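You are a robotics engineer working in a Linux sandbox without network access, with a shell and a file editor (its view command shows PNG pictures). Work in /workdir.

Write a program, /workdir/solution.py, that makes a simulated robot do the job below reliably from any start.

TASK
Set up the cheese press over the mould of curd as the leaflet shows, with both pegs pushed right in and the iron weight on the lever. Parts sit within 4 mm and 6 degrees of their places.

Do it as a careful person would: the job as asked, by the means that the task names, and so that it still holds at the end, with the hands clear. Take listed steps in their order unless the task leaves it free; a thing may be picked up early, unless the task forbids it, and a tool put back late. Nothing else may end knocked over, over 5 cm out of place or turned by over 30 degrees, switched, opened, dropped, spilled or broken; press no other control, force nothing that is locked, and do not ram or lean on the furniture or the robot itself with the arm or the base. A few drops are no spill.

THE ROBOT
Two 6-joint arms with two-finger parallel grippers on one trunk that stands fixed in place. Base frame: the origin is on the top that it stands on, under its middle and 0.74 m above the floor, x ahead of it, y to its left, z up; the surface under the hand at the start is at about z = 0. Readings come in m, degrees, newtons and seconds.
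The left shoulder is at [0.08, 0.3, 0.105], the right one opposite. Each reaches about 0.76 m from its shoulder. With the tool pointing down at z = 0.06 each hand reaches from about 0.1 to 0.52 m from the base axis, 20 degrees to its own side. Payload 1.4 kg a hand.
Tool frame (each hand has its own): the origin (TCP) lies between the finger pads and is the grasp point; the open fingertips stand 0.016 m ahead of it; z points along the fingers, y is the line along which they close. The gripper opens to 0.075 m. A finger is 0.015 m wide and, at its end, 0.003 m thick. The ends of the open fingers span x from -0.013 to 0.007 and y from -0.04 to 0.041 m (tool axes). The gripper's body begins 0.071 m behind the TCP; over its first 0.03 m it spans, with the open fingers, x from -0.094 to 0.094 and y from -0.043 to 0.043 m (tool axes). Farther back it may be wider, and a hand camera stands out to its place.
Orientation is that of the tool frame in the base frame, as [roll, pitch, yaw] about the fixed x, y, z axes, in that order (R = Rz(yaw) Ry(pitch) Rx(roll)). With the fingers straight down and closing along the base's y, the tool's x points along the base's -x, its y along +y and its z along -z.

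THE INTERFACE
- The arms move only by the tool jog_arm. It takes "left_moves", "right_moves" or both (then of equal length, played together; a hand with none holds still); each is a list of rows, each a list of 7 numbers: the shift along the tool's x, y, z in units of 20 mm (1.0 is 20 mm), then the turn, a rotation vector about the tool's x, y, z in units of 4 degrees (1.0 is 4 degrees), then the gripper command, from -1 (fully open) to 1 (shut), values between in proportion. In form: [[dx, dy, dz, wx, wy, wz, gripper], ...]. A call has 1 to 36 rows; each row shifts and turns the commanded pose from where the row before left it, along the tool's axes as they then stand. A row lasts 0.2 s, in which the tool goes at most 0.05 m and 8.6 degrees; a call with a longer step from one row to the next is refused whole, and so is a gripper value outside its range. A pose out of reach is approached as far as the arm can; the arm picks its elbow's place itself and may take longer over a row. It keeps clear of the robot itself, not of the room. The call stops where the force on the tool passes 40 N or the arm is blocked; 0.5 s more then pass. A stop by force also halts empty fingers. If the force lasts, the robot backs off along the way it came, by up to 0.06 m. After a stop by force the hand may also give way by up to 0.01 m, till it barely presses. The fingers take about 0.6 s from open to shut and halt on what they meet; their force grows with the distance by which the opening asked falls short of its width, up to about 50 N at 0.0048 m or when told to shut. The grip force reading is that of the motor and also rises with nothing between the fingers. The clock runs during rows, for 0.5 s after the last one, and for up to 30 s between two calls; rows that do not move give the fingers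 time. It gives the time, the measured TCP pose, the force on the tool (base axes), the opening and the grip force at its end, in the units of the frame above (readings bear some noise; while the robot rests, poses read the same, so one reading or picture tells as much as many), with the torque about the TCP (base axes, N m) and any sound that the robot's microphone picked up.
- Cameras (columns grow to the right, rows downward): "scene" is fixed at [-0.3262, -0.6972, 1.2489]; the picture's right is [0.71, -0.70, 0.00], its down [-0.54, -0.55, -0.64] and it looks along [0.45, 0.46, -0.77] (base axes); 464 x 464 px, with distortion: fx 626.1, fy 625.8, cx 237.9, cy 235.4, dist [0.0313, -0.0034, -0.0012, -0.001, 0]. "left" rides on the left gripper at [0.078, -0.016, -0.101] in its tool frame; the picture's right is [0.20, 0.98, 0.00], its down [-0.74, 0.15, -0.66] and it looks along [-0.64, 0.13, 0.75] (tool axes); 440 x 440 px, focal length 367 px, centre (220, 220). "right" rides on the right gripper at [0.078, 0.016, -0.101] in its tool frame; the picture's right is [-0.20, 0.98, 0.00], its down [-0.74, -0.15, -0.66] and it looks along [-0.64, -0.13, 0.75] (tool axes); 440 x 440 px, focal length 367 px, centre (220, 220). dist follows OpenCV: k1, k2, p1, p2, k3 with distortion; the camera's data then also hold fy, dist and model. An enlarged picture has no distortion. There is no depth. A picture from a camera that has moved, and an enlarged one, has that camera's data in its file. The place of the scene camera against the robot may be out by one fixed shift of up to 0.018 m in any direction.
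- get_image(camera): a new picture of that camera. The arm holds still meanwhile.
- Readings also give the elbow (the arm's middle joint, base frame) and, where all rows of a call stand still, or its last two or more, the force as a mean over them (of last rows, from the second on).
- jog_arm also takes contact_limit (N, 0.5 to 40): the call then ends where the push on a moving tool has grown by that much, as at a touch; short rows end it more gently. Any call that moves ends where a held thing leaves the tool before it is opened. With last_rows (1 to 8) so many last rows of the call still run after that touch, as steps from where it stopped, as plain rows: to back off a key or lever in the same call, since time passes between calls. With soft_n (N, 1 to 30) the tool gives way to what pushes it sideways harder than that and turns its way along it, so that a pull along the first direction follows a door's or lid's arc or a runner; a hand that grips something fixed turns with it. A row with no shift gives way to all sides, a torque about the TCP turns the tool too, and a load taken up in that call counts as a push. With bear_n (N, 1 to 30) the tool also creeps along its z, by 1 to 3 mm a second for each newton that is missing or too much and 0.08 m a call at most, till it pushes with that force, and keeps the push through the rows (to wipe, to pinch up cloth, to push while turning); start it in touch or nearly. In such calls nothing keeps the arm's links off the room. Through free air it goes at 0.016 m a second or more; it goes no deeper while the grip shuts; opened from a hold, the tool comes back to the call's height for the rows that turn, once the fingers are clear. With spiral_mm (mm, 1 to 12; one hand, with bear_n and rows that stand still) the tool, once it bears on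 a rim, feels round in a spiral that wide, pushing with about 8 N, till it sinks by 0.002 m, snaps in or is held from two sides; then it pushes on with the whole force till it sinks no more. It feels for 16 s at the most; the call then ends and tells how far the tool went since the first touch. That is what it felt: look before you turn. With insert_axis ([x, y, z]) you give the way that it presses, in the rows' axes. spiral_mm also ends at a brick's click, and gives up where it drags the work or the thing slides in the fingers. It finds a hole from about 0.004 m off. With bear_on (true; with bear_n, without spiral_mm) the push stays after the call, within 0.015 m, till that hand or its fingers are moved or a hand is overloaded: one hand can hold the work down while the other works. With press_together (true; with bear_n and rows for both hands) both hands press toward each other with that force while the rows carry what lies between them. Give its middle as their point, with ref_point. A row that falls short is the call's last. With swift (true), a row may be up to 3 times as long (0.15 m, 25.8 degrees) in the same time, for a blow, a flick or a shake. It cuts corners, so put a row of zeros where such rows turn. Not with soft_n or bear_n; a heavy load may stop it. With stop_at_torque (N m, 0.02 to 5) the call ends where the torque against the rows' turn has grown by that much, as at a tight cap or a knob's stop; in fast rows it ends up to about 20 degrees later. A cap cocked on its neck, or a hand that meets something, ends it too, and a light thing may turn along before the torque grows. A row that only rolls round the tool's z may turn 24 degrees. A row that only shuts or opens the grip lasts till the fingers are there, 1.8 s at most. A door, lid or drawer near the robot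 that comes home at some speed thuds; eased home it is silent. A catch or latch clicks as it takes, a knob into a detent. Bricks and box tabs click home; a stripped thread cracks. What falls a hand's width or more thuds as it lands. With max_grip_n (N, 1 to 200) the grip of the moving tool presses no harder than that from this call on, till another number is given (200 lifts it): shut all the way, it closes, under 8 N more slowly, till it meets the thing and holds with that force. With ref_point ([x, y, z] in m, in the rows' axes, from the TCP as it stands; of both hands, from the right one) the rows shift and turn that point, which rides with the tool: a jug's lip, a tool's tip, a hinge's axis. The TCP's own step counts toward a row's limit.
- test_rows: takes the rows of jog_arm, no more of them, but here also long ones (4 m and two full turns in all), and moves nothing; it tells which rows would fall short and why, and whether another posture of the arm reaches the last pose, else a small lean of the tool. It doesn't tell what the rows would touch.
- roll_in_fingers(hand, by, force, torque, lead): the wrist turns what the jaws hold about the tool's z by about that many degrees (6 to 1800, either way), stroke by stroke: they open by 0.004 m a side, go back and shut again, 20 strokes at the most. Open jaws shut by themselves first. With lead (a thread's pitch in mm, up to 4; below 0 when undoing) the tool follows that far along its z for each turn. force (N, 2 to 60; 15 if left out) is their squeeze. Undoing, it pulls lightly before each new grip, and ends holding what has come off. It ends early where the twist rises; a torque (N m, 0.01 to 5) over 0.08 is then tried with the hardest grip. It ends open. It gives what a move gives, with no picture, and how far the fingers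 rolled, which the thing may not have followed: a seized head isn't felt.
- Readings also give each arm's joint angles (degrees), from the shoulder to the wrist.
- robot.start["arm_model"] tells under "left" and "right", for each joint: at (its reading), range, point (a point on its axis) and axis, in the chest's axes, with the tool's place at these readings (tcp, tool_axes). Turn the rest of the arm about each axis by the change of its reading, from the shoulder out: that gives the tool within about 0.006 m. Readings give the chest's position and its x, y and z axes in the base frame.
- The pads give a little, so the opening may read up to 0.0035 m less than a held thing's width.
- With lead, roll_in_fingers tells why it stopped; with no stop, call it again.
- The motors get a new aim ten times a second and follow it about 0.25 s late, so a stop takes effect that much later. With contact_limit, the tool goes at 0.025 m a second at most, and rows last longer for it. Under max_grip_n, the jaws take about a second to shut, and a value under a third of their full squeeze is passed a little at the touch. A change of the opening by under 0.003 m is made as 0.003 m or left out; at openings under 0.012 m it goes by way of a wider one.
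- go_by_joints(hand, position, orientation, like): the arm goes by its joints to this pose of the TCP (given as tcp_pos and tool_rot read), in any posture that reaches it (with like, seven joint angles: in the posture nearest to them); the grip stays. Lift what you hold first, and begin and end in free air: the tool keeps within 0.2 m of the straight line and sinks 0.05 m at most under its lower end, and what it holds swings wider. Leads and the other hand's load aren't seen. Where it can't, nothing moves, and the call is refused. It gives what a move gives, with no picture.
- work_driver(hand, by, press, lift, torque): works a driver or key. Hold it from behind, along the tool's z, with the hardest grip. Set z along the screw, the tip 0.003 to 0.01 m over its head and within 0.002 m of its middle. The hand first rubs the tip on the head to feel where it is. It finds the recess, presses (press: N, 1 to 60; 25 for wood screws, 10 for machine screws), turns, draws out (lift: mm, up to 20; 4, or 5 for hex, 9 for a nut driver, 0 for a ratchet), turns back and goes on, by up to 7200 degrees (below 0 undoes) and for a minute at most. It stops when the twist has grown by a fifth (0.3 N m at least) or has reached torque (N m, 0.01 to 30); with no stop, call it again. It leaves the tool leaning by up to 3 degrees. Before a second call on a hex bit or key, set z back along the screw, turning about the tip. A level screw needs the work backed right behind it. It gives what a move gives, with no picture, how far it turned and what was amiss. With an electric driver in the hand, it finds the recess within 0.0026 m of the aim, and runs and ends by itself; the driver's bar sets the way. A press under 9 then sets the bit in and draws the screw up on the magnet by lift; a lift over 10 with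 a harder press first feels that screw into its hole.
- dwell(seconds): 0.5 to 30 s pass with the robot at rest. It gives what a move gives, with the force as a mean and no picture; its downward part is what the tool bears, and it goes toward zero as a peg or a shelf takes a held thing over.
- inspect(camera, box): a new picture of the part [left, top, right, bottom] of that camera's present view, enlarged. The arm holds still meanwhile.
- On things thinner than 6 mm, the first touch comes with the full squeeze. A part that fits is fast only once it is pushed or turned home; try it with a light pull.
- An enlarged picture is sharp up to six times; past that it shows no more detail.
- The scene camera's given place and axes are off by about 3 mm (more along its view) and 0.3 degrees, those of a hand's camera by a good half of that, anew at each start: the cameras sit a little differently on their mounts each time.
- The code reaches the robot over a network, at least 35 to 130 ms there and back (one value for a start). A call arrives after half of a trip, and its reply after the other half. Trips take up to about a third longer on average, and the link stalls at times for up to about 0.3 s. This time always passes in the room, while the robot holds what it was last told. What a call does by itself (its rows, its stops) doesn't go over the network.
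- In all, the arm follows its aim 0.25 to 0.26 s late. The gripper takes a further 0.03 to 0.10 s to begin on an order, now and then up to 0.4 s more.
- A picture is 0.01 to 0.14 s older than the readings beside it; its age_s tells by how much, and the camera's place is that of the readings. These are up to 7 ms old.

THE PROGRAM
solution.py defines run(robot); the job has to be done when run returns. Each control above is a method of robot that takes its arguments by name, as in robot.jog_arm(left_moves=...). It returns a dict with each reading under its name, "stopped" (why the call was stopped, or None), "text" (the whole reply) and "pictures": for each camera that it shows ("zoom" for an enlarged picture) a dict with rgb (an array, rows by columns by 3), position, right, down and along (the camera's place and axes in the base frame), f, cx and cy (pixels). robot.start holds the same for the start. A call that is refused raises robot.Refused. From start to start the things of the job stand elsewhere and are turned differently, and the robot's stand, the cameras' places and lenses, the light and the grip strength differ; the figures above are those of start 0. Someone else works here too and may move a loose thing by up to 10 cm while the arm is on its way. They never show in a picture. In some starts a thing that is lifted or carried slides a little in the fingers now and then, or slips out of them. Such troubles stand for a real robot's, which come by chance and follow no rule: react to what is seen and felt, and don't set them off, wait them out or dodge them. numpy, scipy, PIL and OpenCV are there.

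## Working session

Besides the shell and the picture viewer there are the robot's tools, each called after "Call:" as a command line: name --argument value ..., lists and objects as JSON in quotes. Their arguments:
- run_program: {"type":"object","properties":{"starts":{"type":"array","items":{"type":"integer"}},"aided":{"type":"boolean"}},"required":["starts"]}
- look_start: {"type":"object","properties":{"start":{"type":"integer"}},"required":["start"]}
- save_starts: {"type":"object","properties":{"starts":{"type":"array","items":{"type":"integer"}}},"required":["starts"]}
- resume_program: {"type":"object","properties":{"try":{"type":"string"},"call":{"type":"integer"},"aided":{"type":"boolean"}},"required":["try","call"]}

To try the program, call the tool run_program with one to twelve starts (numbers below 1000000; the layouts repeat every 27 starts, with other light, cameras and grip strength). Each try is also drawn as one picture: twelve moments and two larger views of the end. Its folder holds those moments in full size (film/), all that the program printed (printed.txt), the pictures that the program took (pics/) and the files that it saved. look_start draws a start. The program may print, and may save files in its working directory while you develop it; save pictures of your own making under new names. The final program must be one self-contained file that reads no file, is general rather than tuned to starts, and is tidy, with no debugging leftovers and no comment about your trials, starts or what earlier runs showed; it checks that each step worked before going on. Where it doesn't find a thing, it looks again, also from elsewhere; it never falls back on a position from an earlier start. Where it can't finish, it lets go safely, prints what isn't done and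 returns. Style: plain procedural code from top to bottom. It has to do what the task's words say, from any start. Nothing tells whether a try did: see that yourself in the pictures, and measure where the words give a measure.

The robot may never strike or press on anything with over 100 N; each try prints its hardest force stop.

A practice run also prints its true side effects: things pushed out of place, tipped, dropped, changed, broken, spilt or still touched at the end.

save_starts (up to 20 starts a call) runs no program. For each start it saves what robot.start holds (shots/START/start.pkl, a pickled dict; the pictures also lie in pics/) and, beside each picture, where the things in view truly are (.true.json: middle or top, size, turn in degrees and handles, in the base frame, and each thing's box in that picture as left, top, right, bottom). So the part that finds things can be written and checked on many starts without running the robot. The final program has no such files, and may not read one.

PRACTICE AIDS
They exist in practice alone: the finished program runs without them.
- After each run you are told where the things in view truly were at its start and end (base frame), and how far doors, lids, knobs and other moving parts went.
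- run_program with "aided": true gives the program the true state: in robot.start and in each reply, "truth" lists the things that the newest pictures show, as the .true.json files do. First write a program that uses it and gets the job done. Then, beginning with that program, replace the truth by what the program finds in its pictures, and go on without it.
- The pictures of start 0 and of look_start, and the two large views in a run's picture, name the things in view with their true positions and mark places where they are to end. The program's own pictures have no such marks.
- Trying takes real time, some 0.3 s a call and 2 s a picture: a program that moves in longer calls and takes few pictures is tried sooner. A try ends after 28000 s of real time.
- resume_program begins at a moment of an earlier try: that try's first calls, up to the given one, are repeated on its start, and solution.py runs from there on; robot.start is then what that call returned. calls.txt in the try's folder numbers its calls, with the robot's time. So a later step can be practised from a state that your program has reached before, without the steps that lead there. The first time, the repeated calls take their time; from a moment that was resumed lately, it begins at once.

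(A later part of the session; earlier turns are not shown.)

```bash
cd /workdir; cat src/p9_job.py
```

```text
# ---------------------------------------------------------------- handling things

def tool_for(w, name, T):
    """The pose of the tool that has the held thing at T."""
    return T @ inverse(w["frames"][name][1])


def go(w, hand, T):
    """Takes the tool through free air to a pose, with the other arm out of the way."""
    if not w["held"][OTHER[hand]]:
        park(w, OTHER[hand])
    goal = reading_for(w, hand, T)
    if travel(w, hand, goal):
        return True
    w["shunned"][hand] += (goal,)
    return False


def holds(w, hand):
    """Whether the fingers stand as far apart as the thing between them is wide."""
    width = GRASPS[w["held"][hand]]["width"][w["grasp"][hand]["row"]]
    return max(width - 0.006, 0.0012) < w["width"][hand] < width + 0.004


def open_hand(w, hand):
    """Takes all push off, opens the fingers and draws them back."""
    w["load"][hand] = (0.0, np.zeros(3))
    relax(w, hand)
    w["held"][hand] = None
    work_fingers(w, hand, 5)
    start, back = where(w, hand), BACKS[w["grasp"][hand]["back"]]
    return any(glide(w, hand, start @ shift(*share * back)) for share in (1, 0.7, 0.4))


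def let_go(w, name, parent):
    """Leaves a held thing where it is, and checks that it stays."""
    hand = holder_of(w, name)
    rehang(w, name, parent, doubt(1, 1))
    if "peg" in name and is_entered(w, name):
        set_frame(w, name, parent, SEATS[name][1] @ shift(z=-off_line(w, name)[0]), doubt((0.4, 0.4, 2), 1))
    open_hand(w, hand)
    names = [name] if parent == "room" else [parent, name]
    return any([look(w, camera, names, slides=(4, 12)) for camera in (hand, OTHER[hand], "scene")]) or seek(w, name)


def take(w, name, grasp):
    """Grips a thing, where it stands or in the other hand."""
    hand, G, giver = grasp["hand"], grasp["G"], holder_of(w, name)
    w["opening"][hand], w["grasp"][hand] = GRASPS[name]["opening"][grasp["row"]], grasp
    back = BACKS[grasp["back"]]
    note(w, "TAKE", name, hand, G[:3, 3] / MM, (where(w, name) @ G)[:3, 2], grasp["back"])  # DEV
    if not go(w, hand, where(w, name) @ G @ shift(*back)):
        return False
    look_round(w, hand)
    if not any(look(w, camera, [name], slides=(4,)) for camera in (hand, "scene")):
        return seek(w, name) and False
    start = where(w, hand)
    for share in (0.45, 0):
        T = where(w, name) @ G @ shift(*share * back)
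        if glide(w, hand, T):
            nudge(w, hand, T, 0.002 if share else 0.001)
        gone = share > 0 and look(w, hand, [name], around(G[:3, 3], 0.06)) is False
        note(w, "at grasp", to_twist(inverse(T) @ where(w, hand)) / np.repeat([MM, DEG], 3), push_on(w, hand))  # DEV
        if gone or gap(where(w, hand), T)[0] > (0.008 if share else 0.004):
            note(w, "BLOCKED", gone)  # DEV
            relax(w, hand)
            glide(w, hand, start)
            loosen(w, name, wobble(w, name, 2))
            return gone and seek(w, name) and False
    w["held"][hand] = name
    work_fingers(w, hand, 6)
    note(w, "closed", w["width"][hand] / MM, w["reply"][hand + "_grip_force"])  # DEV
    if not holds(w, hand):
        open_hand(w, hand)
        loosen(w, name, wobble(w, name, 4))
        return False
    off = to_twist(relative(w, hand, name)[0] @ G) * [1, 0, 1, 0, 1, 0]
    T = from_twist(off) @ inverse(G)
    about = adjoint(inverse(T))
    set_frame(w, name, hand, T, about @ doubt((1.5, 1.5, 1.5), (1.5, 2, 1.5)) @ about.T)
    w["load"][hand] = (NEWTONS[name], apply(T, MIDDLE[name]))
    if giver:
        open_hand(w, giver)
    relax(w, hand)
    return True


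def pick_up(w, name, grasp, by):
    """Grips a thing and frees it along a straight line."""
    if not take(w, name, grasp):
        return False
    hand, start = grasp["hand"], where(w, name)
    for share in (min(0.008 / np.linalg.norm(by), 1), 1):
        T = tool_for(w, name, moved(start, share * by))
        glide(w, hand, T, 0.025)
        nudge(w, hand, T, 0.002)
        note(w, "lift", to_twist(inverse(T) @ where(w, hand)) / np.repeat([MM, DEG], 3), push_on(w, hand), w["width"][hand] / MM)  # DEV
    for camera in (hand, "scene"):
        look(w, camera, [name], slides=(3, 10))
    return holds(w, hand)


def adopt(w, name, route):
    """Of the ways in which a held thing looks the same, goes by the one that the route has."""
    hand, T = w["frames"][name]
    turned = min(symmetries(name), key=lambda S: gap(T @ S, inverse(route["G"]))[1])
    rehang(w, name, hand, wobble(w, name, 0.5), turned)
    w["grasp"][hand]["back"] = route["back"]
    return hand


def set_down(w, name, route):
    """Stands a held thing on the table."""
    hand, station = adopt(w, name, route), route["station"]
    note(w, "SET DOWN", name, hand, station[:3, 3] / MM)  # DEV
    if not any(go(w, hand, tool_for(w, name, moved(station, height * UP))) for height in (0.04, 0.025)):
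        return False
    loosen(w, name, wobble(w, name, 0.7))
    look_round(w, hand)
    look(w, "scene", [name])
    if not holds(w, hand):
        return False
    for height in (0.008, -0.002):
        glide(w, hand, tool_for(w, name, moved(station, height * UP)), 0.02)
        nudge(w, hand, tool_for(w, name, moved(station, height * UP)))
    open_hand(w, hand)
    stand_at(w, name, station, 3)
    return any([look(w, camera, [name], slides=(4, 12)) for camera in (hand, "scene")]) or seek(w, name)


def hand_over(w, name, route):
    """Gives a held thing to the other hand."""
    hand = adopt(w, name, route)
    note(w, "HAND OVER", name, hand, route["station"][:3, 3] / MM)  # DEV
    if not go(w, hand, route["station"] @ route["G"]) or not holds(w, hand):
        return False
    nudge(w, hand, route["station"] @ route["G"], 0.003)
    loosen(w, name, wobble(w, name, 0.7))
    look(w, "scene", [name])
    return take(w, name, route["next"])


# ---------------------------------------------------------------- seating a part

def lead_doubt(w, name, point, meets, slack=0.7):
    """The spread of a point against what it meets (room axes), less some along its way in."""
    T = where(w, name)
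    across = T[:3, :3] @ (np.eye(3) - slack * np.outer(way_in(name), way_in(name))) @ adjoint(shift(*-np.array(point)))[:3]
    return across @ relative(w, meets, name)[2] @ across.T


def look_at_leads(w, name, cameras):
    for camera, (point, meets, reach) in itertools.product(cameras, LEADS[name]):
        look(w, camera, [meets, name], around(point, reach))


def hover(w, name, left):
    """The tool pose that has the part this far before its seat."""
    return tool_for(w, name, before_seat(w, name, left))


def stroke_balls(w, name, share=1):
    """The room that the arm with this part needs to seat it and to go a share of its way back."""
    hand = holder_of(w, name)
    back = shift(*share * BACKS[w["grasp"][hand]["back"]])
    way = reading_for(w, hand, np.array([where(w, hand), hover(w, name, 0), hover(w, name, 0) @ back]))
    return body_balls(w, hand, way[~np.isnan(way).any(1)]).reshape(-1, 4)


def line_up(w, name, left):
    """Brings a held part to this distance before its seat, watched from as many sides as it takes."""
    hand = holder_of(w, name)
    helper = OTHER[hand]
    look_at_leads(w, name, (hand, "scene"))
    for attempt in range(5):
        glide(w, hand, hover(w, name, left + 0.006 * (attempt == 0)), 0.025)
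        if attempt:
            nudge(w, hand, hover(w, name, left), 0.0006)
            look_at_leads(w, name, [helper, hand] if w["held"][helper] else [helper])
        doubts = [lead_doubt(w, name, point, meets) for point, meets, _ in LEADS[name]]
        k = np.argmax([np.trace(spread) for spread in doubts])
        sure = np.trace(doubts[k]) < 0.0006 ** 2
        note(w, "line up", name, np.array(off_line(w, name)) / MM, np.sqrt(np.trace(doubts[k])) / MM)  # DEV
        if (attempt == 0 or not sure) and attempt < 4 and not w["held"][helper]:
            point, meets, reach = LEADS[name][k]
            w["opening"][helper] = OPEN
            watch(w, helper, [meets, name], around(point, reach), doubts[k], stroke_balls(w, name))
            look_round(w, helper)
            look_at_leads(w, name, [helper])
        elif off_line(w, name)[1] < 0.001 and abs(off_line(w, name)[0] - left) < 0.002:
            return True
    return off_line(w, name)[1] < 0.002


def drive(w, name, left):
    """Moves a held part in till that much of the way is left; False if that takes force."""
    hand = holder_of(w, name)
    way = seat_of(w, name)[:3, :3] @ way_in(name)
    step = 0.006
    for _ in range(40):
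        now = off_line(w, name)[0]
        note(w, "drive", np.array(off_line(w, name)) / MM, round(push_on(w, hand) @ way, 1), push_on(w, hand), np.round(gap(where(w, name), seat_of(w, name))[1] / DEG, 1))  # DEV
        if now < left + 0.001:
            return True
        if (push_on(w, hand) @ way > SEATS[name][3]
                or not glide(w, hand, hover(w, name, max(now - step, left - 0.001)), 0.025)):
            break
        step = np.clip(1.5 * (now - off_line(w, name)[0]), 0.003, 0.005 if name == "short peg" else 0.015)
    return False


def hold_level(w, hand):
    """The free hand grips the lever and holds its hole before that of the post."""
    if not w["held"][hand]:
        stroke, grasps = stroke_balls(w, "short peg", 0), levelling_grasps(w, hand, 200)
        values = np.array([all_told(grasp["value"], room_between(grasp["balls"], stroke) / 0.025 - 0.2)
                           for grasp in grasps])
        if not any(values[k] > 0 and take(w, "lever", grasps[k]) for k in np.argsort(-values)[:3]):
            return False
    for _ in range(4):
        for camera in HANDS:
            look(w, camera, ["drilled post", "lever"], around(PIVOT[:3, 3], 0.05))
        goal = seat_of(w, "lever") @ PIVOT @ spin(1, -0.5 * DEG) @ inverse(PIVOT)
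        miss = apply(inverse(goal @ PIVOT) @ where(w, "lever"), PIVOT[:3, 3])
        note(w, "LEVEL", miss / MM, to_twist(inverse(goal) @ where(w, "lever"))[3:] / DEG, push_on(w, hand))  # DEV
        if np.hypot(miss[0], miss[2]) < 0.001:
            break
        glide(w, hand, tool_for(w, "lever", goal), 0.015)
        nudge(w, hand, tool_for(w, "lever", goal), 0.0005, 2)
    return np.hypot(miss[0], miss[2]) < 0.0025


def leave_lever(w):
    hand = holder_of(w, "lever")
    if hand:
        let_go(w, "lever", "drilled post")
        park(w, hand)


def enter(w, name):
    """Lines a held part up and starts it into its seat, drawing back where it catches."""
    hand, depth = holder_of(w, name), SEATS[name][2]
    bite = 0.023 if name == "short peg" else min(depth, 0.009)
    for _ in range(3):
        loosen(w, name, wobble(w, name, 0.7))
        if not holds(w, hand) or not line_up(w, name, depth + 0.005):
            return False
        if name == "short peg" and not (hold_level(w, OTHER[hand]) and line_up(w, name, depth + 0.003)):
            return False
        if drive(w, name, depth - bite):
            look_at_leads(w, name, HANDS if w["held"][OTHER[hand]] else [OTHER[hand]])
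            if off_line(w, name)[0] < depth - bite + 0.004:
                return True
        note(w, "CAUGHT", name)  # DEV
        relax(w, hand)
        glide(w, hand, hover(w, name, depth + 0.008), 0.025)
    return False


def examine(w, name):
    """Looks at a part in its seat from more sides, till its place there is sure."""
    anchor = SEATS[name][0]
    for hand in sorted(HANDS, key=lambda hand: gap(where(w, hand), where(w, name))[0]) * 2:
        spread = lead_doubt(w, name, MIDDLE[name], anchor, 0)
        note(w, "EXAMINE", name, np.array(off_line(w, name)) / MM, np.sqrt(np.trace(spread)) / MM)  # DEV
        if np.trace(spread) > 0.0007 ** 2 and not w["held"][hand]:
            w["opening"][hand] = OPEN
            watch(w, hand, [anchor, name], CORNERS[name], spread)
            look_round(w, hand)
            look(w, hand, [anchor, name])


def press_in(w, name, left):
    """Takes an entered part on till that much of its way is left, and lets go."""
    hand = holder_of(w, name)
    for _ in range(3):
        drive(w, name, left or (-0.003 if "peg" in name else 0.001))
        loosen(w, name, wobble(w, name, 0.5))
        look_at_leads(w, name, [OTHER[hand]])
        look(w, OTHER[hand], [name])
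        note(w, "driven", np.array(off_line(w, name)) / MM)  # DEV
        if off_line(w, name)[0] < left + 0.002:
            break
    if name == "short peg":
        leave_lever(w)
    let_go(w, name, SEATS[name][0])
    if not left and not is_home(w, name):
        examine(w, name)
    note(w, "RESULT", name, to_twist(inverse(seat_of(w, name)) @ where(w, name)) / np.repeat([MM, DEG], 3), is_home(w, name))  # DEV


def put_in(w, name, route):
    """Takes a held part to its seat, sets it in and lets go."""
    hand, depth = adopt(w, name, route), SEATS[name][2]
    note(w, "PUT IN", name, hand, hover(w, name, 0)[:3, 2], reading_for(w, hand, hover(w, name, 0)) / DEG)  # DEV
    if any(go(w, hand, hover(w, name, depth + extra)) for extra in (0.025, 0.012)):
        if enter(w, name):
            press_in(w, name, route["left"])
        else:
            w["shunned"][hand] += (w["q"][hand],)
    if name == "short peg":
        leave_lever(w)
    dev_truth(w)  # DEV


# ---------------------------------------------------------------- the job

def check_grip(w, name):
    """Looks for a thing that has left the fingers; False if it isn't found."""
    hand = holder_of(w, name)
    if not hand or holds(w, hand):
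        return True
    note(w, "LOST", name)  # DEV
    rehang(w, name, "room", doubt(20, 20))
    open_hand(w, hand)
    return seek(w, name)


def fit_home(w, name):
    """Does one step of the leaflet, and again till the part is seen in its seat."""
    w["shunned"] = dict.fromkeys(HANDS, ())
    for _ in range(12):
        if not check_grip(w, name):
            return False
        if is_home(w, name):
            return True
        if "peg" in name and not holder_of(w, name) and is_entered(w, name):
            grasp = plan_slide(w, name, where(w, name), seat_of(w, name))
            note(w, "FINISH", name, grasp["value"], grasp["share"])  # DEV
            if grasp["value"] > 0 and take(w, name, grasp):
                press_in(w, name, (1 - grasp["share"]) * off_line(w, name)[0])
            continue
        route = plan_step(w, name)
        note(w, "ROUTE", name, *([route["value"], route["drawn"], route["left"]] if route else []))  # DEV
        if route is None:
            continue
        if route["drawn"]:
            if pick_up(w, name, route["draw"], route["drawn"] * route["draw"]["share"] * unit(freeing(w, name))):
                let_go(w, name, "peg block")
        elif "pick" in route and not pick_up(w, name, route["pick"], freeing(w, name)):
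            continue
        elif route["station"] is not None:
            (hand_over if route["in air"] else set_down)(w, name, route)
        elif "pick" not in route:
            put_in(w, name, route)
    return False


def move_on_table(w, name, routes):
    """Takes a thing to the first of these places that it gets to."""
    for route in routes[:1] + routes[:4]:
        if not check_grip(w, name):
            return False
        if holder_of(w, name) or pick_up(w, name, route["pick"], freeing(w, name)):
            if set_down(w, name, route):
                return True
    return not holder_of(w, name) or put_away(w, name)


def put_away(w, name):
    """Sets a held thing down at the nearest free place, or lets it go from as low as it can."""
    for height in (0, 0.01, 0.03):
        routes = routes_to_table(w, name, None, 6000, height)
        routes.sort(key=lambda route: hardness(route["value"]) + 10 * gap(route["station"], where(w, name))[0])
        for route in routes[:4]:
            set_down(w, name, route)
            if not holder_of(w, name):
                return True
    return False


def lying_on_base(w):
    boxes = obstacles([("base", where(w, "base"))])
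    balls = {name: placed(moved(where(w, name), -0.01 * UP), part_balls(name)) for name in SEATS}
    return [name for name in SEATS
            if room_to_things(balls[name][None], boxes)[0] < 0 and balls[name][:, 2].min() > 0.02]


def make_room(w):
    """Clears the base, and moves it if the arms can't work well where it stands."""
    for name in lying_on_base(w):
        routes = routes_to_table(w, name, way_out_of(w, name))
        move_on_table(w, name, [route for route in routes if gap(route["station"], where(w, "base"))[0] > 0.35])
    if not lying_on_base(w):
        move_on_table(w, "base", better_sites(w))


def survey(w, name):
    """Measures a thing from two sides with each hand's camera."""
    for hand in HANDS:
        park(w, OTHER[hand])
        for _ in range(2):
            watch(w, hand, [name], CORNERS[name], np.eye(3) * 0.003 ** 2)
            look_round(w, hand)


def run(robot):
    w = new_world(robot)
    dev_begin(w)  # DEV
    w["floor"] = TALLEST
    for hand in HANDS:
        rise(w, hand)
    for hand in HANDS:
        park(w, hand)
    dev_survey(w)  # DEV
    w["floor"] = 0.0
    for name in ("base", "peg block", "rack", *SEATS):
        look(w, "scene", [name])
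    survey(w, "base")
    make_room(w)
    dev_truth(w)  # DEV
    for name in SEATS:
        if not fit_home(w, name):
            print("Not done:", name)
            break
        w["done"].append(name)
    for hand in HANDS:
        if w["held"][hand]:
            put_away(w, w["held"][hand])
        park(w, hand)
    dev_end(w)  # DEV
```

```bash
cd /workdir; cat src/p4_fitting.py src/p5_belief.py
```

```text
# ---------------------------------------------------------------- fitting shapes to pictures

WARMTH = {"wood": 2, "dark": 2, "pale": 2, "brass": 3, "red": 2, "blue": -2}
LIGHTNESS = {"white": 1, "paper": 1, "iron": -1, "table": 0}


def all_edges(solids):
    """Rows of (start, end, normal, normal), and which of them belong to holes."""
    cuts = {id(cut): cut for solid in solids for cut in solid["cuts"]}
    edges = [solid["edges"] for solid in solids] + [cut["edges"] for cut in cuts.values()]
    hollow = np.repeat(np.arange(len(edges)) >= len(solids), [len(e) for e in edges])
    return np.vstack(edges), hollow


def make_view(picture):
    rgb = picture["rgb"].astype(np.float32)
    log = np.log(cv2.GaussianBlur(rgb, (0, 0), 0.8) + 12)
    return {"rgb": cv2.GaussianBlur(rgb, (0, 0), 0.6), "f": picture["f"], "size": len(rgb),
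            "centre": np.array([picture["cx"], picture["cy"]]) - 0.5, "maps": {},
            "tones": np.dstack([log.mean(2), log[..., 0] - log[..., 2], log[..., 0] - log[..., 1]])}


def pixels(view, points):
    return points[..., :2] / np.maximum(points[..., 2:], 1e-3) * view["f"] + view["centre"]


def rays_through(view, uv):
    return np.c_[(uv - view["centre"]) / view["f"], np.ones(len(uv))]


def in_frame(view, uv, border=3):
    return ((uv > border) & (uv < view["size"] - 1 - border)).all(-1)


def cast(scenery, rays):
    """Depth, stuff and name of what each ray from the camera meets first."""
    depth = np.full(len(rays), 9.0)
    stuff = np.full(len(rays), "", object)
    owner = np.full(len(rays), "", object)
    ways = unit(rays)
    for name, solids, T in scenery:
        back = inverse(T)
        for solid in solids:
            middle = apply(T, solid["middle"])
            aside = middle @ middle - np.maximum(ways @ middle, 0) ** 2
            near = np.flatnonzero(aside < solid["half"] @ solid["half"])
            if len(near):
                t = first_hit(solid, back[:3, 3], rays[near] @ T[:3, :3])
                hit = t < depth[near]
                depth[near[hit]], stuff[near[hit]], owner[near[hit]] = t[hit], solid["stuff"], name
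    return depth, stuff, owner


def edge_marks(view, name, T, others, count, anywhere=False):
    """Points on the edges of a part that the camera can see, with the contrast due there."""
    edges, hollow = EDGES[name]
    sight = inverse(T)[:3, 3] - edges[:, :2].mean(1)
    facing = np.einsum("ijk,ik->ij", edges[:, 2:], sight) > 0
    sharp = (edges[:, 2] * edges[:, 3]).sum(1) < 0.84
    use = np.where(hollow, sharp, (facing[:, 0] != facing[:, 1]) | (sharp & facing[:, 0]))
    ends = apply(T, edges[:, :2])
    use &= ends[..., 2].max(1) > 0.03
    length = use * view["f"] / np.maximum(ends[..., 2].mean(1), 0.05) * np.linalg.norm(
        np.cross(ends[:, 1] - ends[:, 0], unit(ends.mean(1))), axis=1)
    total = np.r_[0, np.cumsum(length)]
    stations = np.arange(0.7, total[-1], 1.5)
    index = np.searchsorted(total, stations) - 1
    share = (stations - total[index]) / length[index]
    X = ends[index, 0] + share[:, None] * (ends[index, 1] - ends[index, 0])
    keep = np.flatnonzero((X[:, 2] > 0.03) & (anywhere | in_frame(view, pixels(view, X))))
    stride = len(keep) // (2 * count) + 1
    keep = keep[::stride]
    index, share, X = index[keep], share[keep], X[keep]
    uv = pixels(view, X)
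    tangent = unit(pixels(view, X + 1e-4 * unit(ends[index, 1] - ends[index, 0])) - uv)
    normal = tangent[:, ::-1] * [1, -1]
    rays = rays_through(view, np.vstack([uv - normal, uv, uv + normal]))
    depth, stuff, owner = (a.reshape(3, -1) for a in cast(others + [(name, SHAPES[name], T)], rays))
    bend = abs((X[:, 2] / np.maximum(depth[::2], MM)).sum(0) - 2) * view["f"]
    mine = owner[::2] == name
    seen = (depth[1] > X[:, 2] - 0.001) & mine.any(0) & (bend > 0.05)
    seen &= (mine | (depth[::2] > X[:, 2] - 0.004)).all(0)
    warm = np.array([WARMTH.get(b, 0) - WARMTH.get(a, 0) for a, b in stuff[::2].T])
    light = np.array([LIGHTNESS.get(b, np.nan) - LIGHTNESS.get(a, np.nan) for a, b in stuff[::2].T])
    kind = np.where(abs(warm) > 1, 1, np.where(abs(light) > 0, 2, 0))
    flip = np.where(kind == 1, warm < 0, (kind == 2) & (light < 0))
    marks = {"X": X, "normal": np.where(flip[:, None], -normal, normal), "kind": kind,
             "index": index, "share": share,  # DEV
             "outline": mine[0] != mine[1], "length": np.full(len(X), 1.5 * stride),
             "outward": np.where(flip, -1, 1) * (mine[0] * 1 - mine[1])}
    return {key: value[seen] for key, value in marks.items()}


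def edge_maps(view, blur):
    """Edge directions as complex pictures: any edge, toward warm, toward light."""
    if 0 not in view["maps"]:
        tones = view["tones"]
        g = (cv2.Sobel(tones, -1, 1, 0) + 1j * cv2.Sobel(tones, -1, 0, 1)) / 8
        power = abs(g[..., 0]) ** 2 + 0.5 * abs(g[..., 1]) ** 2
        maps = [(g[..., 0] ** 2 + 0.5 * g[..., 1] ** 2) / (power + 0.035 ** 2),
                g[..., 1] / np.hypot(abs(g[..., 1]), 0.07),
                g[..., 0] / np.hypot(abs(g[..., 0]), 0.07)]
        view["maps"][0] = np.array(maps, np.complex64)
    if blur not in view["maps"]:
        maps = view["maps"][0].view(np.float32).reshape(3, view["size"], -1, 2)
        maps = np.array([cv2.GaussianBlur(m, (0, 0), blur) for m in maps]).view(np.complex64)[..., 0]
        maps *= np.hypot(1, 0.7 * blur)
        maps[:, [0, -1]] = maps[:, :, [0, -1]] = 0
        view["maps"][blur] = maps
    return view["maps"][blur]


def edge_support(view, marks, uv, blur):
    """How well the picture's edges agree with marks that fall at uv (sets, marks, 2)."""
    way = marks["normal"] @ [1, -1j]
    way = np.where(marks["kind"] == 0, way ** 2 * np.where(marks["outline"], 1, 0.6), way)
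    u, v = np.moveaxis(np.clip(uv + 0.5, 0, view["size"] - 1).astype(int), -1, 0)
    return np.minimum((edge_maps(view, blur)[marks["kind"], v, u] * way).real, 1).mean(-1)


def pixel_motion(view, T, X):
    """How the pixels of points X move with a small twist of the part at T."""
    local = apply(inverse(T), X)
    motion = np.concatenate([np.broadcast_to(np.eye(3), (len(X), 3, 3)),
                             np.cross(np.eye(3), local[:, None])], 1) @ T[:3, :3].T
    slope = X[:, None, :2] / X[:, None, 2:]
    return (motion[..., :2] - slope * motion[..., 2:]) * view["f"] / X[:, None, 2:]


def coarse_twists(view, marks, T, root, rng):
    """The likeliest twists (in units of root's columns) that lay the marks on edges."""
    motion = np.einsum("nik,ij->jnk", pixel_motion(view, T, marks["X"]), root).reshape(6, -1)
    basis, reach, _ = np.linalg.svd(motion, full_matrices=False)
    reach = reach / np.sqrt(len(marks["X"]))
    uv = pixels(view, marks["X"])
    blurs = [b for b in (12, 8, 5, 3, 2, 1.2) if b < max(reach[0] / 2.5, 1.3)][-5:]
    z = rng.normal(size=(2500 if len(blurs) > 1 else 500, 6)) * np.where(reach > blurs[0] / 2, 1.3, 0)
    z[0] = 0
    for step, blur in enumerate(np.repeat(blurs, 2)):
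        moved = uv + (z @ basis.T @ motion).reshape(len(z), -1, 2)
        score = edge_support(view, marks, moved, blur) - 0.006 * (z ** 2).sum(1)
        order = np.argsort(-score)[:40]
        best = z[order]
        jitter = np.minimum(0.6, (0.8 if step % 2 else 1.2) * blur / np.maximum(reach, 1e-6))
        z = np.vstack([best, best[(rng.random(600) ** 2 * 40).astype(int)]
                       + rng.normal(size=(600, 6)) * jitter * rng.random((600, 1))])
    apart = np.linalg.norm((best - best[0]) * reach, axis=1) > 3
    return np.vstack([best[:1], best[apart][:1]]) @ basis.T


def edge_offsets(view, marks, span):
    """The offsets and strengths of the picture's edges across each mark."""
    steps = np.arange(-span - 2, span + 2.1, 0.5)
    normal = marks["normal"][:, None, None]
    uv = (pixels(view, marks["X"])[:, None, None] + steps[:, None, None] * normal
          + np.array([-1.3, 0, 1.3])[:, None] * normal[..., ::-1] * [1, -1]).astype(np.float32)
    rgb, tones = (cv2.remap(view[key], uv.reshape(len(uv), -1, 2), None, cv2.INTER_CUBIC,
                            borderMode=cv2.BORDER_REPLICATE).reshape(len(uv), -1, 3, 3).mean(2)
                  for key in ("rgb", "tones"))
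    slope = np.linalg.norm(rgb[:, 2:] - rgb[:, :-2], axis=2)
    before, here, after = slope[:, 2:-4], slope[:, 3:-3], slope[:, 4:-2]
    peak = (here >= before) & (here > after)
    offset = steps[4:-4] + 0.25 * (after - before) / np.maximum(2 * here - before - after, 1e-6)
    step = tones[:, 7:-1] - tones[:, 1:-7]
    plain = np.hypot(step[..., 0], 0.7 * step[..., 1])
    kind = marks["kind"][:, None]
    size = np.where(kind == 1, np.maximum(step[..., 1] + 0.25 * abs(step[..., 0]), 0),
                    np.where(kind == 2, np.maximum(step[..., 0], 0), plain))
    strength = size ** 2 / (size ** 2 + np.where(kind == 0, 0.09, 0.16) ** 2)
    return np.where(peak, offset, 0), strength * peak


def settle(view, name, prior, root, z, others):
    """Refines a twist from the prior pose till the part's edges lie on the picture's."""
    for span, widths in ((5, (2.5, 1.8, 1.3)), (3, (1.2, 0.9, 0.8))):
        T = prior @ from_twist(root @ z[:6])
        marks = edge_marks(view, name, T, others, 260)
        if len(marks["X"]) < 12:
            return None
        scale = np.clip(0.0004 * view["f"] / marks["X"][:, 2].mean(), 1, 2)
        offset, strength = edge_offsets(view, marks, round(span * scale))
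        rows = np.einsum("nik,nk->ni", pixel_motion(view, T, marks["X"]), marks["normal"])
        swell = marks["outward"] * np.hypot(0.3, 0.0002 * view["f"] / marks["X"][:, 2])
        A, start = np.c_[rows @ root, swell], np.r_[z[:6], 0]
        z = start
        noise = np.hypot(0.35, 0.00015 * view["f"] / marks["X"][:, 2])
        noise *= np.sqrt(max(len(A) / 25, 1))
        for width in np.repeat(widths, 2) * scale:
            miss = offset - (A @ (z - start))[:, None]
            match = strength / (1 + (miss / width) ** 2) ** 2
            found = offset[np.arange(len(A)), match.argmax(1)]
            match = match.max(1)
            weight = match * np.where(marks["outline"], 1, 0.7) / noise ** 2
            z = np.linalg.solve(A.T * weight @ A + np.eye(7), A.T * weight @ (found + A @ start))
    worth = np.where(marks["outline"], 1, 0.4)
    return {"pose": prior @ from_twist(root @ z[:6]), "surprise": np.linalg.norm(z),
            "middle": apply(inverse(T), marks["X"].mean(0)), "swell": swell * np.sqrt(weight),
            "extent": np.sqrt(marks["X"].var(0)[:2].sum()),
            "quality": match @ worth / worth.sum(), "length": marks["length"].sum(),
            "count": match.sum(),  # DEV
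            "marks": marks, "found": found, "weight": weight, "about": T, "match": match,  # DEV
            "rows": rows * np.sqrt(weight)[:, None],
            "values": (found + A @ start) * np.sqrt(weight)}


def fit_part(view, name, prior, spread, others, rng):
    """Fits a part near its prior pose in the camera's frame; None if too little shows."""
    values, vectors = np.linalg.eigh(spread)
    root = vectors * np.sqrt(np.maximum(values, 1e-14))
    marks = edge_marks(view, name, prior, others, 110)
    if len(marks["X"]) < 12:
        return None
    fits = [settle(view, name, prior, root, z, others)
            for z in coarse_twists(view, marks, prior, root, rng)]
    return max((f for f in fits if f), key=lambda f: f["quality"] - 0.004 * f["surprise"] ** 2,
               default=None)


def finger_solids(opening):
    levels = [(-61, -96, 24), (-47, -96, 24), (-38, -62, 19), (-15, -33, 9), (17, -6, 4)]
    solids = []
    for side in (1, -1):
        rings = [[(x, -0.5 * side, z), (8, -0.5 * side, z), (8, y * side, z), (x, y * side, z)][::side]
                 for z, x, y in levels]
        solids += [loft(rings[k:k + 2], "robot", at=shift(y=side * opening / 2)) for k in range(4)]
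    return solids


HAND_SOLIDS = [box(-43, 0, -84, -56, 106, 126, "robot"), box(-44, 0, -200, -84, 64, 64, "robot")]
LINK_SOLIDS = {0: [box(10, 0, -105, 45, 100, 90, "robot")], 1: [box(0, 0, 0, 305, 85, 95, "robot")],
               2: [box(-55, 0, -35, 285, 85, 85, "robot")], 3: [box(-30, 0, -30, 112, 140, 85, "robot")]}
STALK = [box(45, 0, -128, -94, 120, 60, "robot")]
TRUNK = [box(0, 0, 0, 110, 110, 110, "robot"),
         box(0, 0, 60, 590, 60, 60, "robot", at=spin(1, -0.29)),
         box(-120, 0, 540, 800, 170, 150, "robot")]
TABLE = [box(330, 0, -30, -0.3, 900, 2000, "table")]
EDGES = {name: all_edges(solids) for name, solids in SHAPES.items()}
# The dish's walls mirror what is round them: only its rim shows reliably.
EDGES["dish"] = tuple(part[EDGES["dish"][0][:, :2, 2].min(1) > 0.017] for part in EDGES["dish"])
# ---------------------------------------------------------------- what is known, and how well
#
# One Kalman filter holds the errors of both arms and the poses of the cameras and things.
# Each pose hangs on a parent: the room, an arm, a hand or another thing.

def doubt(shifts, turns):
    """The covariance of a pose from its spreads in mm and degrees."""
    return np.diag(np.r_[np.ones(3) * shifts * MM, np.ones(3) * turns * DEG] ** 2)


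ARM_DOUBT = np.diag(np.r_[np.repeat([2.0, 0.5, 0.2], 6) ** 2 * DEG ** 2,
                          np.diag(doubt(4, 0.35)), np.diag(doubt(1.5, 0.1))])
PLAY = doubt(0.8, 0.15)
GOOD_FIT, BAD_FIT = 0.36, 0.22
PARK = np.array([-20, -35, 95, 45, 90, 0]) * DEG
CAMERAS = {"scene": "scene", "left": "left camera", "right": "right camera"}


def camera_pose(picture):
    turn = np.stack([picture[key] for key in ("right", "down", "along")], 1)
    return pose(Rotation.from_matrix(turn).as_matrix(), picture["position"])


def read_pose(reply, hand):
    turn = Rotation.from_euler("xyz", reply[hand + "_tool_rot"], degrees=True)
    return pose(turn.as_matrix(), reply[hand + "_tcp_pos"])


def read_joints(reply, hand):
    rounded = np.delete(reply[hand + "_joint angles"], 2) * DEG
    exact = joints_for(hand, read_pose(reply, hand))
    return exact if abs(exact - rounded).max() < DEG else rounded


def new_world(robot):
    start = robot.start
    sizes = {hand + " arm": len(ARM_DOUBT) for hand in HANDS}
    sizes.update({name: 6 for name in (*HANDS, *CAMERAS.values(), *SHAPES)})
    ends = np.cumsum(list(sizes.values()))
    w = {"robot": robot, "rng": np.random.default_rng(0), "frames": {},
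         "block": {name: slice(end - n, end) for (name, n), end in zip(sizes.items(), ends)},
         "cov": np.zeros((ends[-1], ends[-1])), "lens": start["pictures"], "done": [],
         "floor": 0.0}
    for key, value in (("errors", np.zeros(len(ARM_DOUBT))), ("load", (0.0, np.zeros(3))),
                       ("held", None), ("grasp", None), ("shunned", ()), ("opening", OPEN), ("width", OPEN), ("bias", np.zeros(6))):
        w[key] = dict.fromkeys(HANDS, value)
    w["q"] = {hand: read_joints(start, hand) for hand in HANDS}
    w["aim"] = dict(w["q"])
    set_frame(w, "scene", "room", camera_pose(start["pictures"]["scene"]), doubt(9, 0.3))
    for hand in HANDS:
        block = w["block"][hand + " arm"]
        w["cov"][block, block] = ARM_DOUBT
        set_frame(w, hand, hand + " arm", np.eye(4), PLAY)
        mount = inverse(read_pose(start, hand)) @ camera_pose(start["pictures"][hand])
        set_frame(w, CAMERAS[hand], hand, mount, doubt(1.6, 0.2))
    return w


def set_frame(w, name, parent, T, spread, slope=None):
    """Hangs a pose on a parent; slope tells how it depends on what was known before."""
    block, cov = w["block"][name], w["cov"]
    slope = np.zeros((6, len(cov))) if slope is None else slope
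    cross = slope @ cov
    cross[:, block] = cross @ slope.T + spread
    cov[block], cov[:, block] = cross, cross.T
    w["frames"][name] = (parent, T)


def loosen(w, name, spread):
    block = w["block"][name]
    w["cov"][block, block] += spread


def load_torques(w, hand, frames):
    newtons, point = w["load"][hand]
    return torques(hand, frames, point, -newtons * UP)


def bending(w, hand, q):
    """What the errors of the joints' readings grow with: nothing, the angle, the burden."""
    frames = links(hand, q)
    burden = torques(hand, frames, (-0.04, 0, -0.13), -12 * UP) + load_torques(w, hand, frames)
    return np.stack([np.ones_like(burden), q - PARK, burden], -2)


def arm_pose(w, hand, q):
    """Where the tool truly is when the joints read q, and the frames of the links."""
    errors, foot = w["errors"][hand], shift(*shoulder(hand))
    frames = links(hand, q + (bending(w, hand, q) * errors[:18].reshape(3, 6)).sum(-2))
    stand = foot @ from_twist(errors[18:24]) @ inverse(foot)
    return stand @ frames[-1] @ from_twist(errors[24:]), frames


def true_pose(w, hand, q):
    return arm_pose(w, hand, q)[0] @ w["frames"][hand][1]


def reading_for(w, hand, T, rounds=2):
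    """What the joints have to read for the tool to be truly at T."""
    q = joints_for(hand, T)
    for _ in range(rounds):
        q = joints_for(hand, T @ inverse(true_pose(w, hand, q)) @ tool_pose(hand, q))
    return q


def locate(w, name):
    """A pose in the room, and how it changes with the filter's state."""
    if name in w["frames"]:
        parent, T = w["frames"][name]
        P, slope = locate(w, parent)
        slope = adjoint(inverse(T)) @ slope
        slope[:, w["block"][name]] += np.eye(6)
        return P @ T, slope
    slope = np.zeros((6, len(w["cov"])))
    if name == "room":
        return np.eye(4), slope
    hand = name.split()[0]
    T, frames = arm_pose(w, hand, w["q"][hand])
    ways, pivots = joint_lines(hand, frames)
    joints = np.c_[np.cross(ways, T[:3, 3] - pivots) @ T[:3, :3], ways @ T[:3, :3]].T
    slope[:, w["block"][name]] = np.hstack(
        [joints * row for row in bending(w, hand, w["q"][hand])]
        + [adjoint(inverse(T) @ shift(*shoulder(hand))), np.eye(6)])
    return T, slope


def where(w, name):
    return locate(w, name)[0]


def relative(w, parent, name):
    """A pose in another's frame, its slope and its covariance."""
    (A, a), (B, b) = locate(w, parent), locate(w, name)
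    T = inverse(A) @ B
    slope = b - adjoint(inverse(T)) @ a
    return T, slope, slope @ w["cov"] @ slope.T


def rehang(w, name, parent, spread, turned=np.eye(4)):
    """Gives a thing a new parent, and new axes if it is turned into itself."""
    T, slope, _ = relative(w, parent, name)
    set_frame(w, name, parent, T @ turned, spread, adjoint(inverse(turned)) @ slope)


def correct(w, slope, values, noise):
    """Takes in a measurement."""
    cross = w["cov"] @ slope.T
    gain = np.linalg.solve(slope @ cross + noise, cross.T).T
    w["cov"] -= gain @ cross.T
    w["cov"] = (w["cov"] + w["cov"].T) / 2
    change = gain @ values
    for hand in HANDS:
        w["errors"][hand] = w["errors"][hand] + change[w["block"][hand + " arm"]]
    for name, (parent, T) in w["frames"].items():
        w["frames"][name] = (parent, T @ from_twist(change[w["block"][name]]))


def take_in(w, reply):
    """Notes the readings of a reply; an arm's play changes as it moves."""
    w["reply"] = reply
    dev_reply(w, reply)  # DEV
    for hand in HANDS:
        q = read_joints(reply, hand)
        keep = np.exp(-np.linalg.norm((q - w["q"][hand]) * LEVERS) / 0.08)
        parent, T = w["frames"][hand]
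        slope = np.zeros((6, len(w["cov"])))
        slope[:, w["block"][hand]] = keep * np.eye(6)
        set_frame(w, hand, parent, from_twist(keep * to_twist(T)), (1 - keep ** 2) * PLAY, slope)
        w["q"][hand], w["width"][hand] = q, reply[hand + "_grip_width"]
    return reply


def things(w, *but):
    return [(name, where(w, name)) for name in SHAPES if name in w["frames"] and name not in but]


# ---------------------------------------------------------------- looking

def scenery(w, viewer, *but):
    """All that can hide something from a camera, in the room's frame."""
    items = [("trunk", TRUNK, np.eye(4)), ("table", TABLE, np.eye(4))]
    for hand in HANDS:
        solids = HAND_SOLIDS + finger_solids(w["width"][hand])
        if hand != viewer:
            frames = arm_pose(w, hand, w["q"][hand])[1]
            items += [(hand, LINK_SOLIDS[k], frames[k]) for k in LINK_SOLIDS]
            solids = solids + STALK
        items.append((hand, solids, where(w, hand)))
    return items + [(name, SHAPES[name], T) for name, T in things(w, *but)]


def seen_from(T, items):
    return [(name, solids, inverse(T) @ at) for name, solids, at in items]


def lens_view(w, camera):
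    lens = w["lens"][camera]
    return {"f": lens["f"], "centre": np.array([lens["cx"], lens["cy"]]), "size": len(lens["rgb"])}


def window(w, camera, name, points):
    """The square of a camera's view that holds these points of a thing, or None."""
    view = lens_view(w, camera)
    size = view["size"]
    T, _, spread = relative(w, CAMERAS[camera], name)
    X = apply(T, points)
    X = X[X[:, 2] > 0.04]
    if not len(X):
        return None
    uv = pixels(view, X)
    motion = pixel_motion(view, T, X.mean(0, keepdims=True))[0]
    blur = np.sqrt(np.linalg.eigvalsh(motion.T @ spread @ motion)[-1])
    low, high = np.maximum(uv.min(0) - 3 * blur, 0), np.minimum(uv.max(0) + 3 * blur, size)
    if (high - low).min() < 6:
        return None
    side = int(np.clip(max(1.15 * (high - low).max(), 16 * blur), size / 6 + 1, size))
    left, top = np.clip((low + high - side) / 2, 0, size - side).astype(int).tolist()
    return [left, top, left + side, top + side]


def marks_due(w, camera, square, name):
    """The edges of a thing that a picture of this square would show."""
    view, T = lens_view(w, camera), where(w, CAMERAS[camera])
    zoom = view["size"] / (square[2] - square[0])
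    view.update(f=view["f"] * zoom, centre=(view["centre"] - square[:2]) * zoom)
    return edge_marks(view, name, inverse(T) @ where(w, name), seen_from(T, scenery(w, camera, name)), 40)


def snap(w, camera, square=None):
    size = len(w["lens"][camera]["rgb"])
    reply = w["robot"].inspect(camera=camera, box=square or [0, 0, size, size])
    dev_reply(w, reply)  # DEV
    return dict(make_view(reply["pictures"]["zoom"]), camera=camera)


def fit_in(w, view, name, extra):
    camera = CAMERAS[view["camera"]]
    T, _, spread = relative(w, camera, name)
    others = seen_from(where(w, camera), scenery(w, view["camera"], name))
    return fit_part(view, name, T, 1.5 * (spread + extra) + doubt(0.3, 0.1), others, w["rng"])


def believe(w, view, name, fit):
    """Takes in a fit, with room for the flaws of the shape and the lens."""
    T, slope, _ = relative(w, CAMERAS[view["camera"]], name)
    sight = fit["middle"] - inverse(T)[:3, 3]
    flaws = doubt(0.15, 0.06)
    flaws[:3, :3] += np.outer(sight, sight) * (0.002 ** 2 + (0.00015 / fit["extent"]) ** 2)
    about = adjoint(shift(*fit["middle"]))
    basis, rows = np.linalg.qr(np.c_[fit["rows"], fit["swell"]])
    rows, swell = rows[:, :6], rows[:, 6]
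    noise = np.eye(7) + np.outer(swell, swell) + rows @ about @ flaws @ about.T @ rows.T
    correct(w, rows @ slope, basis.T @ fit["values"], noise)


def wobble(w, name, size):
    """The spread of a thing that may have slid by about size mm, in the fingers or as it stands."""
    parent, T = w["frames"][name]
    if parent in HANDS:
        about, spread = adjoint(inverse(T)), doubt((1, 0.15, 1), (0.3, 1.2, 0.3))
    elif parent == "room" or name in UPRIGHT:
        about, spread = adjoint(pose(where(w, name)[:3, :3].T)), doubt((1, 1, 0.1), (0.05, 0.05, 0.5))
    elif "peg" in name:
        about, spread = np.eye(6), doubt((0.1, 0.1, 1), (0.2, 0.2, 0))
    else:
        about, spread = np.eye(6), doubt(0.7, 0.5)
    return size ** 2 * about @ spread @ about.T


def stand_at(w, name, T, size):
    """Notes that a thing stands at T, give or take size mm."""
    set_frame(w, name, "room", T, doubt(0.5, 0.15))
    loosen(w, name, wobble(w, name, size))


def measure(w, view, name, slides=()):
    """True if the picture shows the thing where it should be, or slid by one of the given
    distances; False if it is plainly not there; None if the picture can't tell."""
    best = None
    for size in (0, *slides):
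        extra = wobble(w, name, size)
        fit = fit_in(w, view, name, extra)
        if fit and fit["length"] > 60:
            worth = fit["quality"] - 0.1 * (size > 0) - 0.1 * max(fit["surprise"] - 3.5, 0)
            if best is None or worth > best["worth"]:
                best = dict(fit, worth=worth, extra=extra)
                best["slid"] = size  # DEV
        if best is None or best["worth"] > GOOD_FIT + 0.2:
            break
    dev_fit(w, view, name, best)  # DEV
    if best is None or best["worth"] < GOOD_FIT:
        return False if best and best["quality"] < BAD_FIT else None
    loosen(w, name, best["extra"])
    believe(w, view, name, best)
    return True


def look(w, camera, names, points=None, slides=(3,)):
    """Pictures the last named thing, or some points of it, and measures all that are named."""
    square = window(w, camera, names[-1], CORNERS[names[-1]] if points is None else points)
    if square is None or all(marks_due(w, camera, square, name)["length"].sum() < 80 for name in names):
        return None
    view = snap(w, camera, square)
    return [measure(w, view, name, slides) for name in names][-1]


def look_round(w, camera):
    """Measures all that a camera's whole view shows, the big things first."""
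    view = snap(w, camera)
    for name in sorted(SHAPES, key=lambda name: -np.ptp(CORNERS[name], axis=0).sum()):
        if name in w["frames"] and name != "leaflet":
            measure(w, view, name)
```

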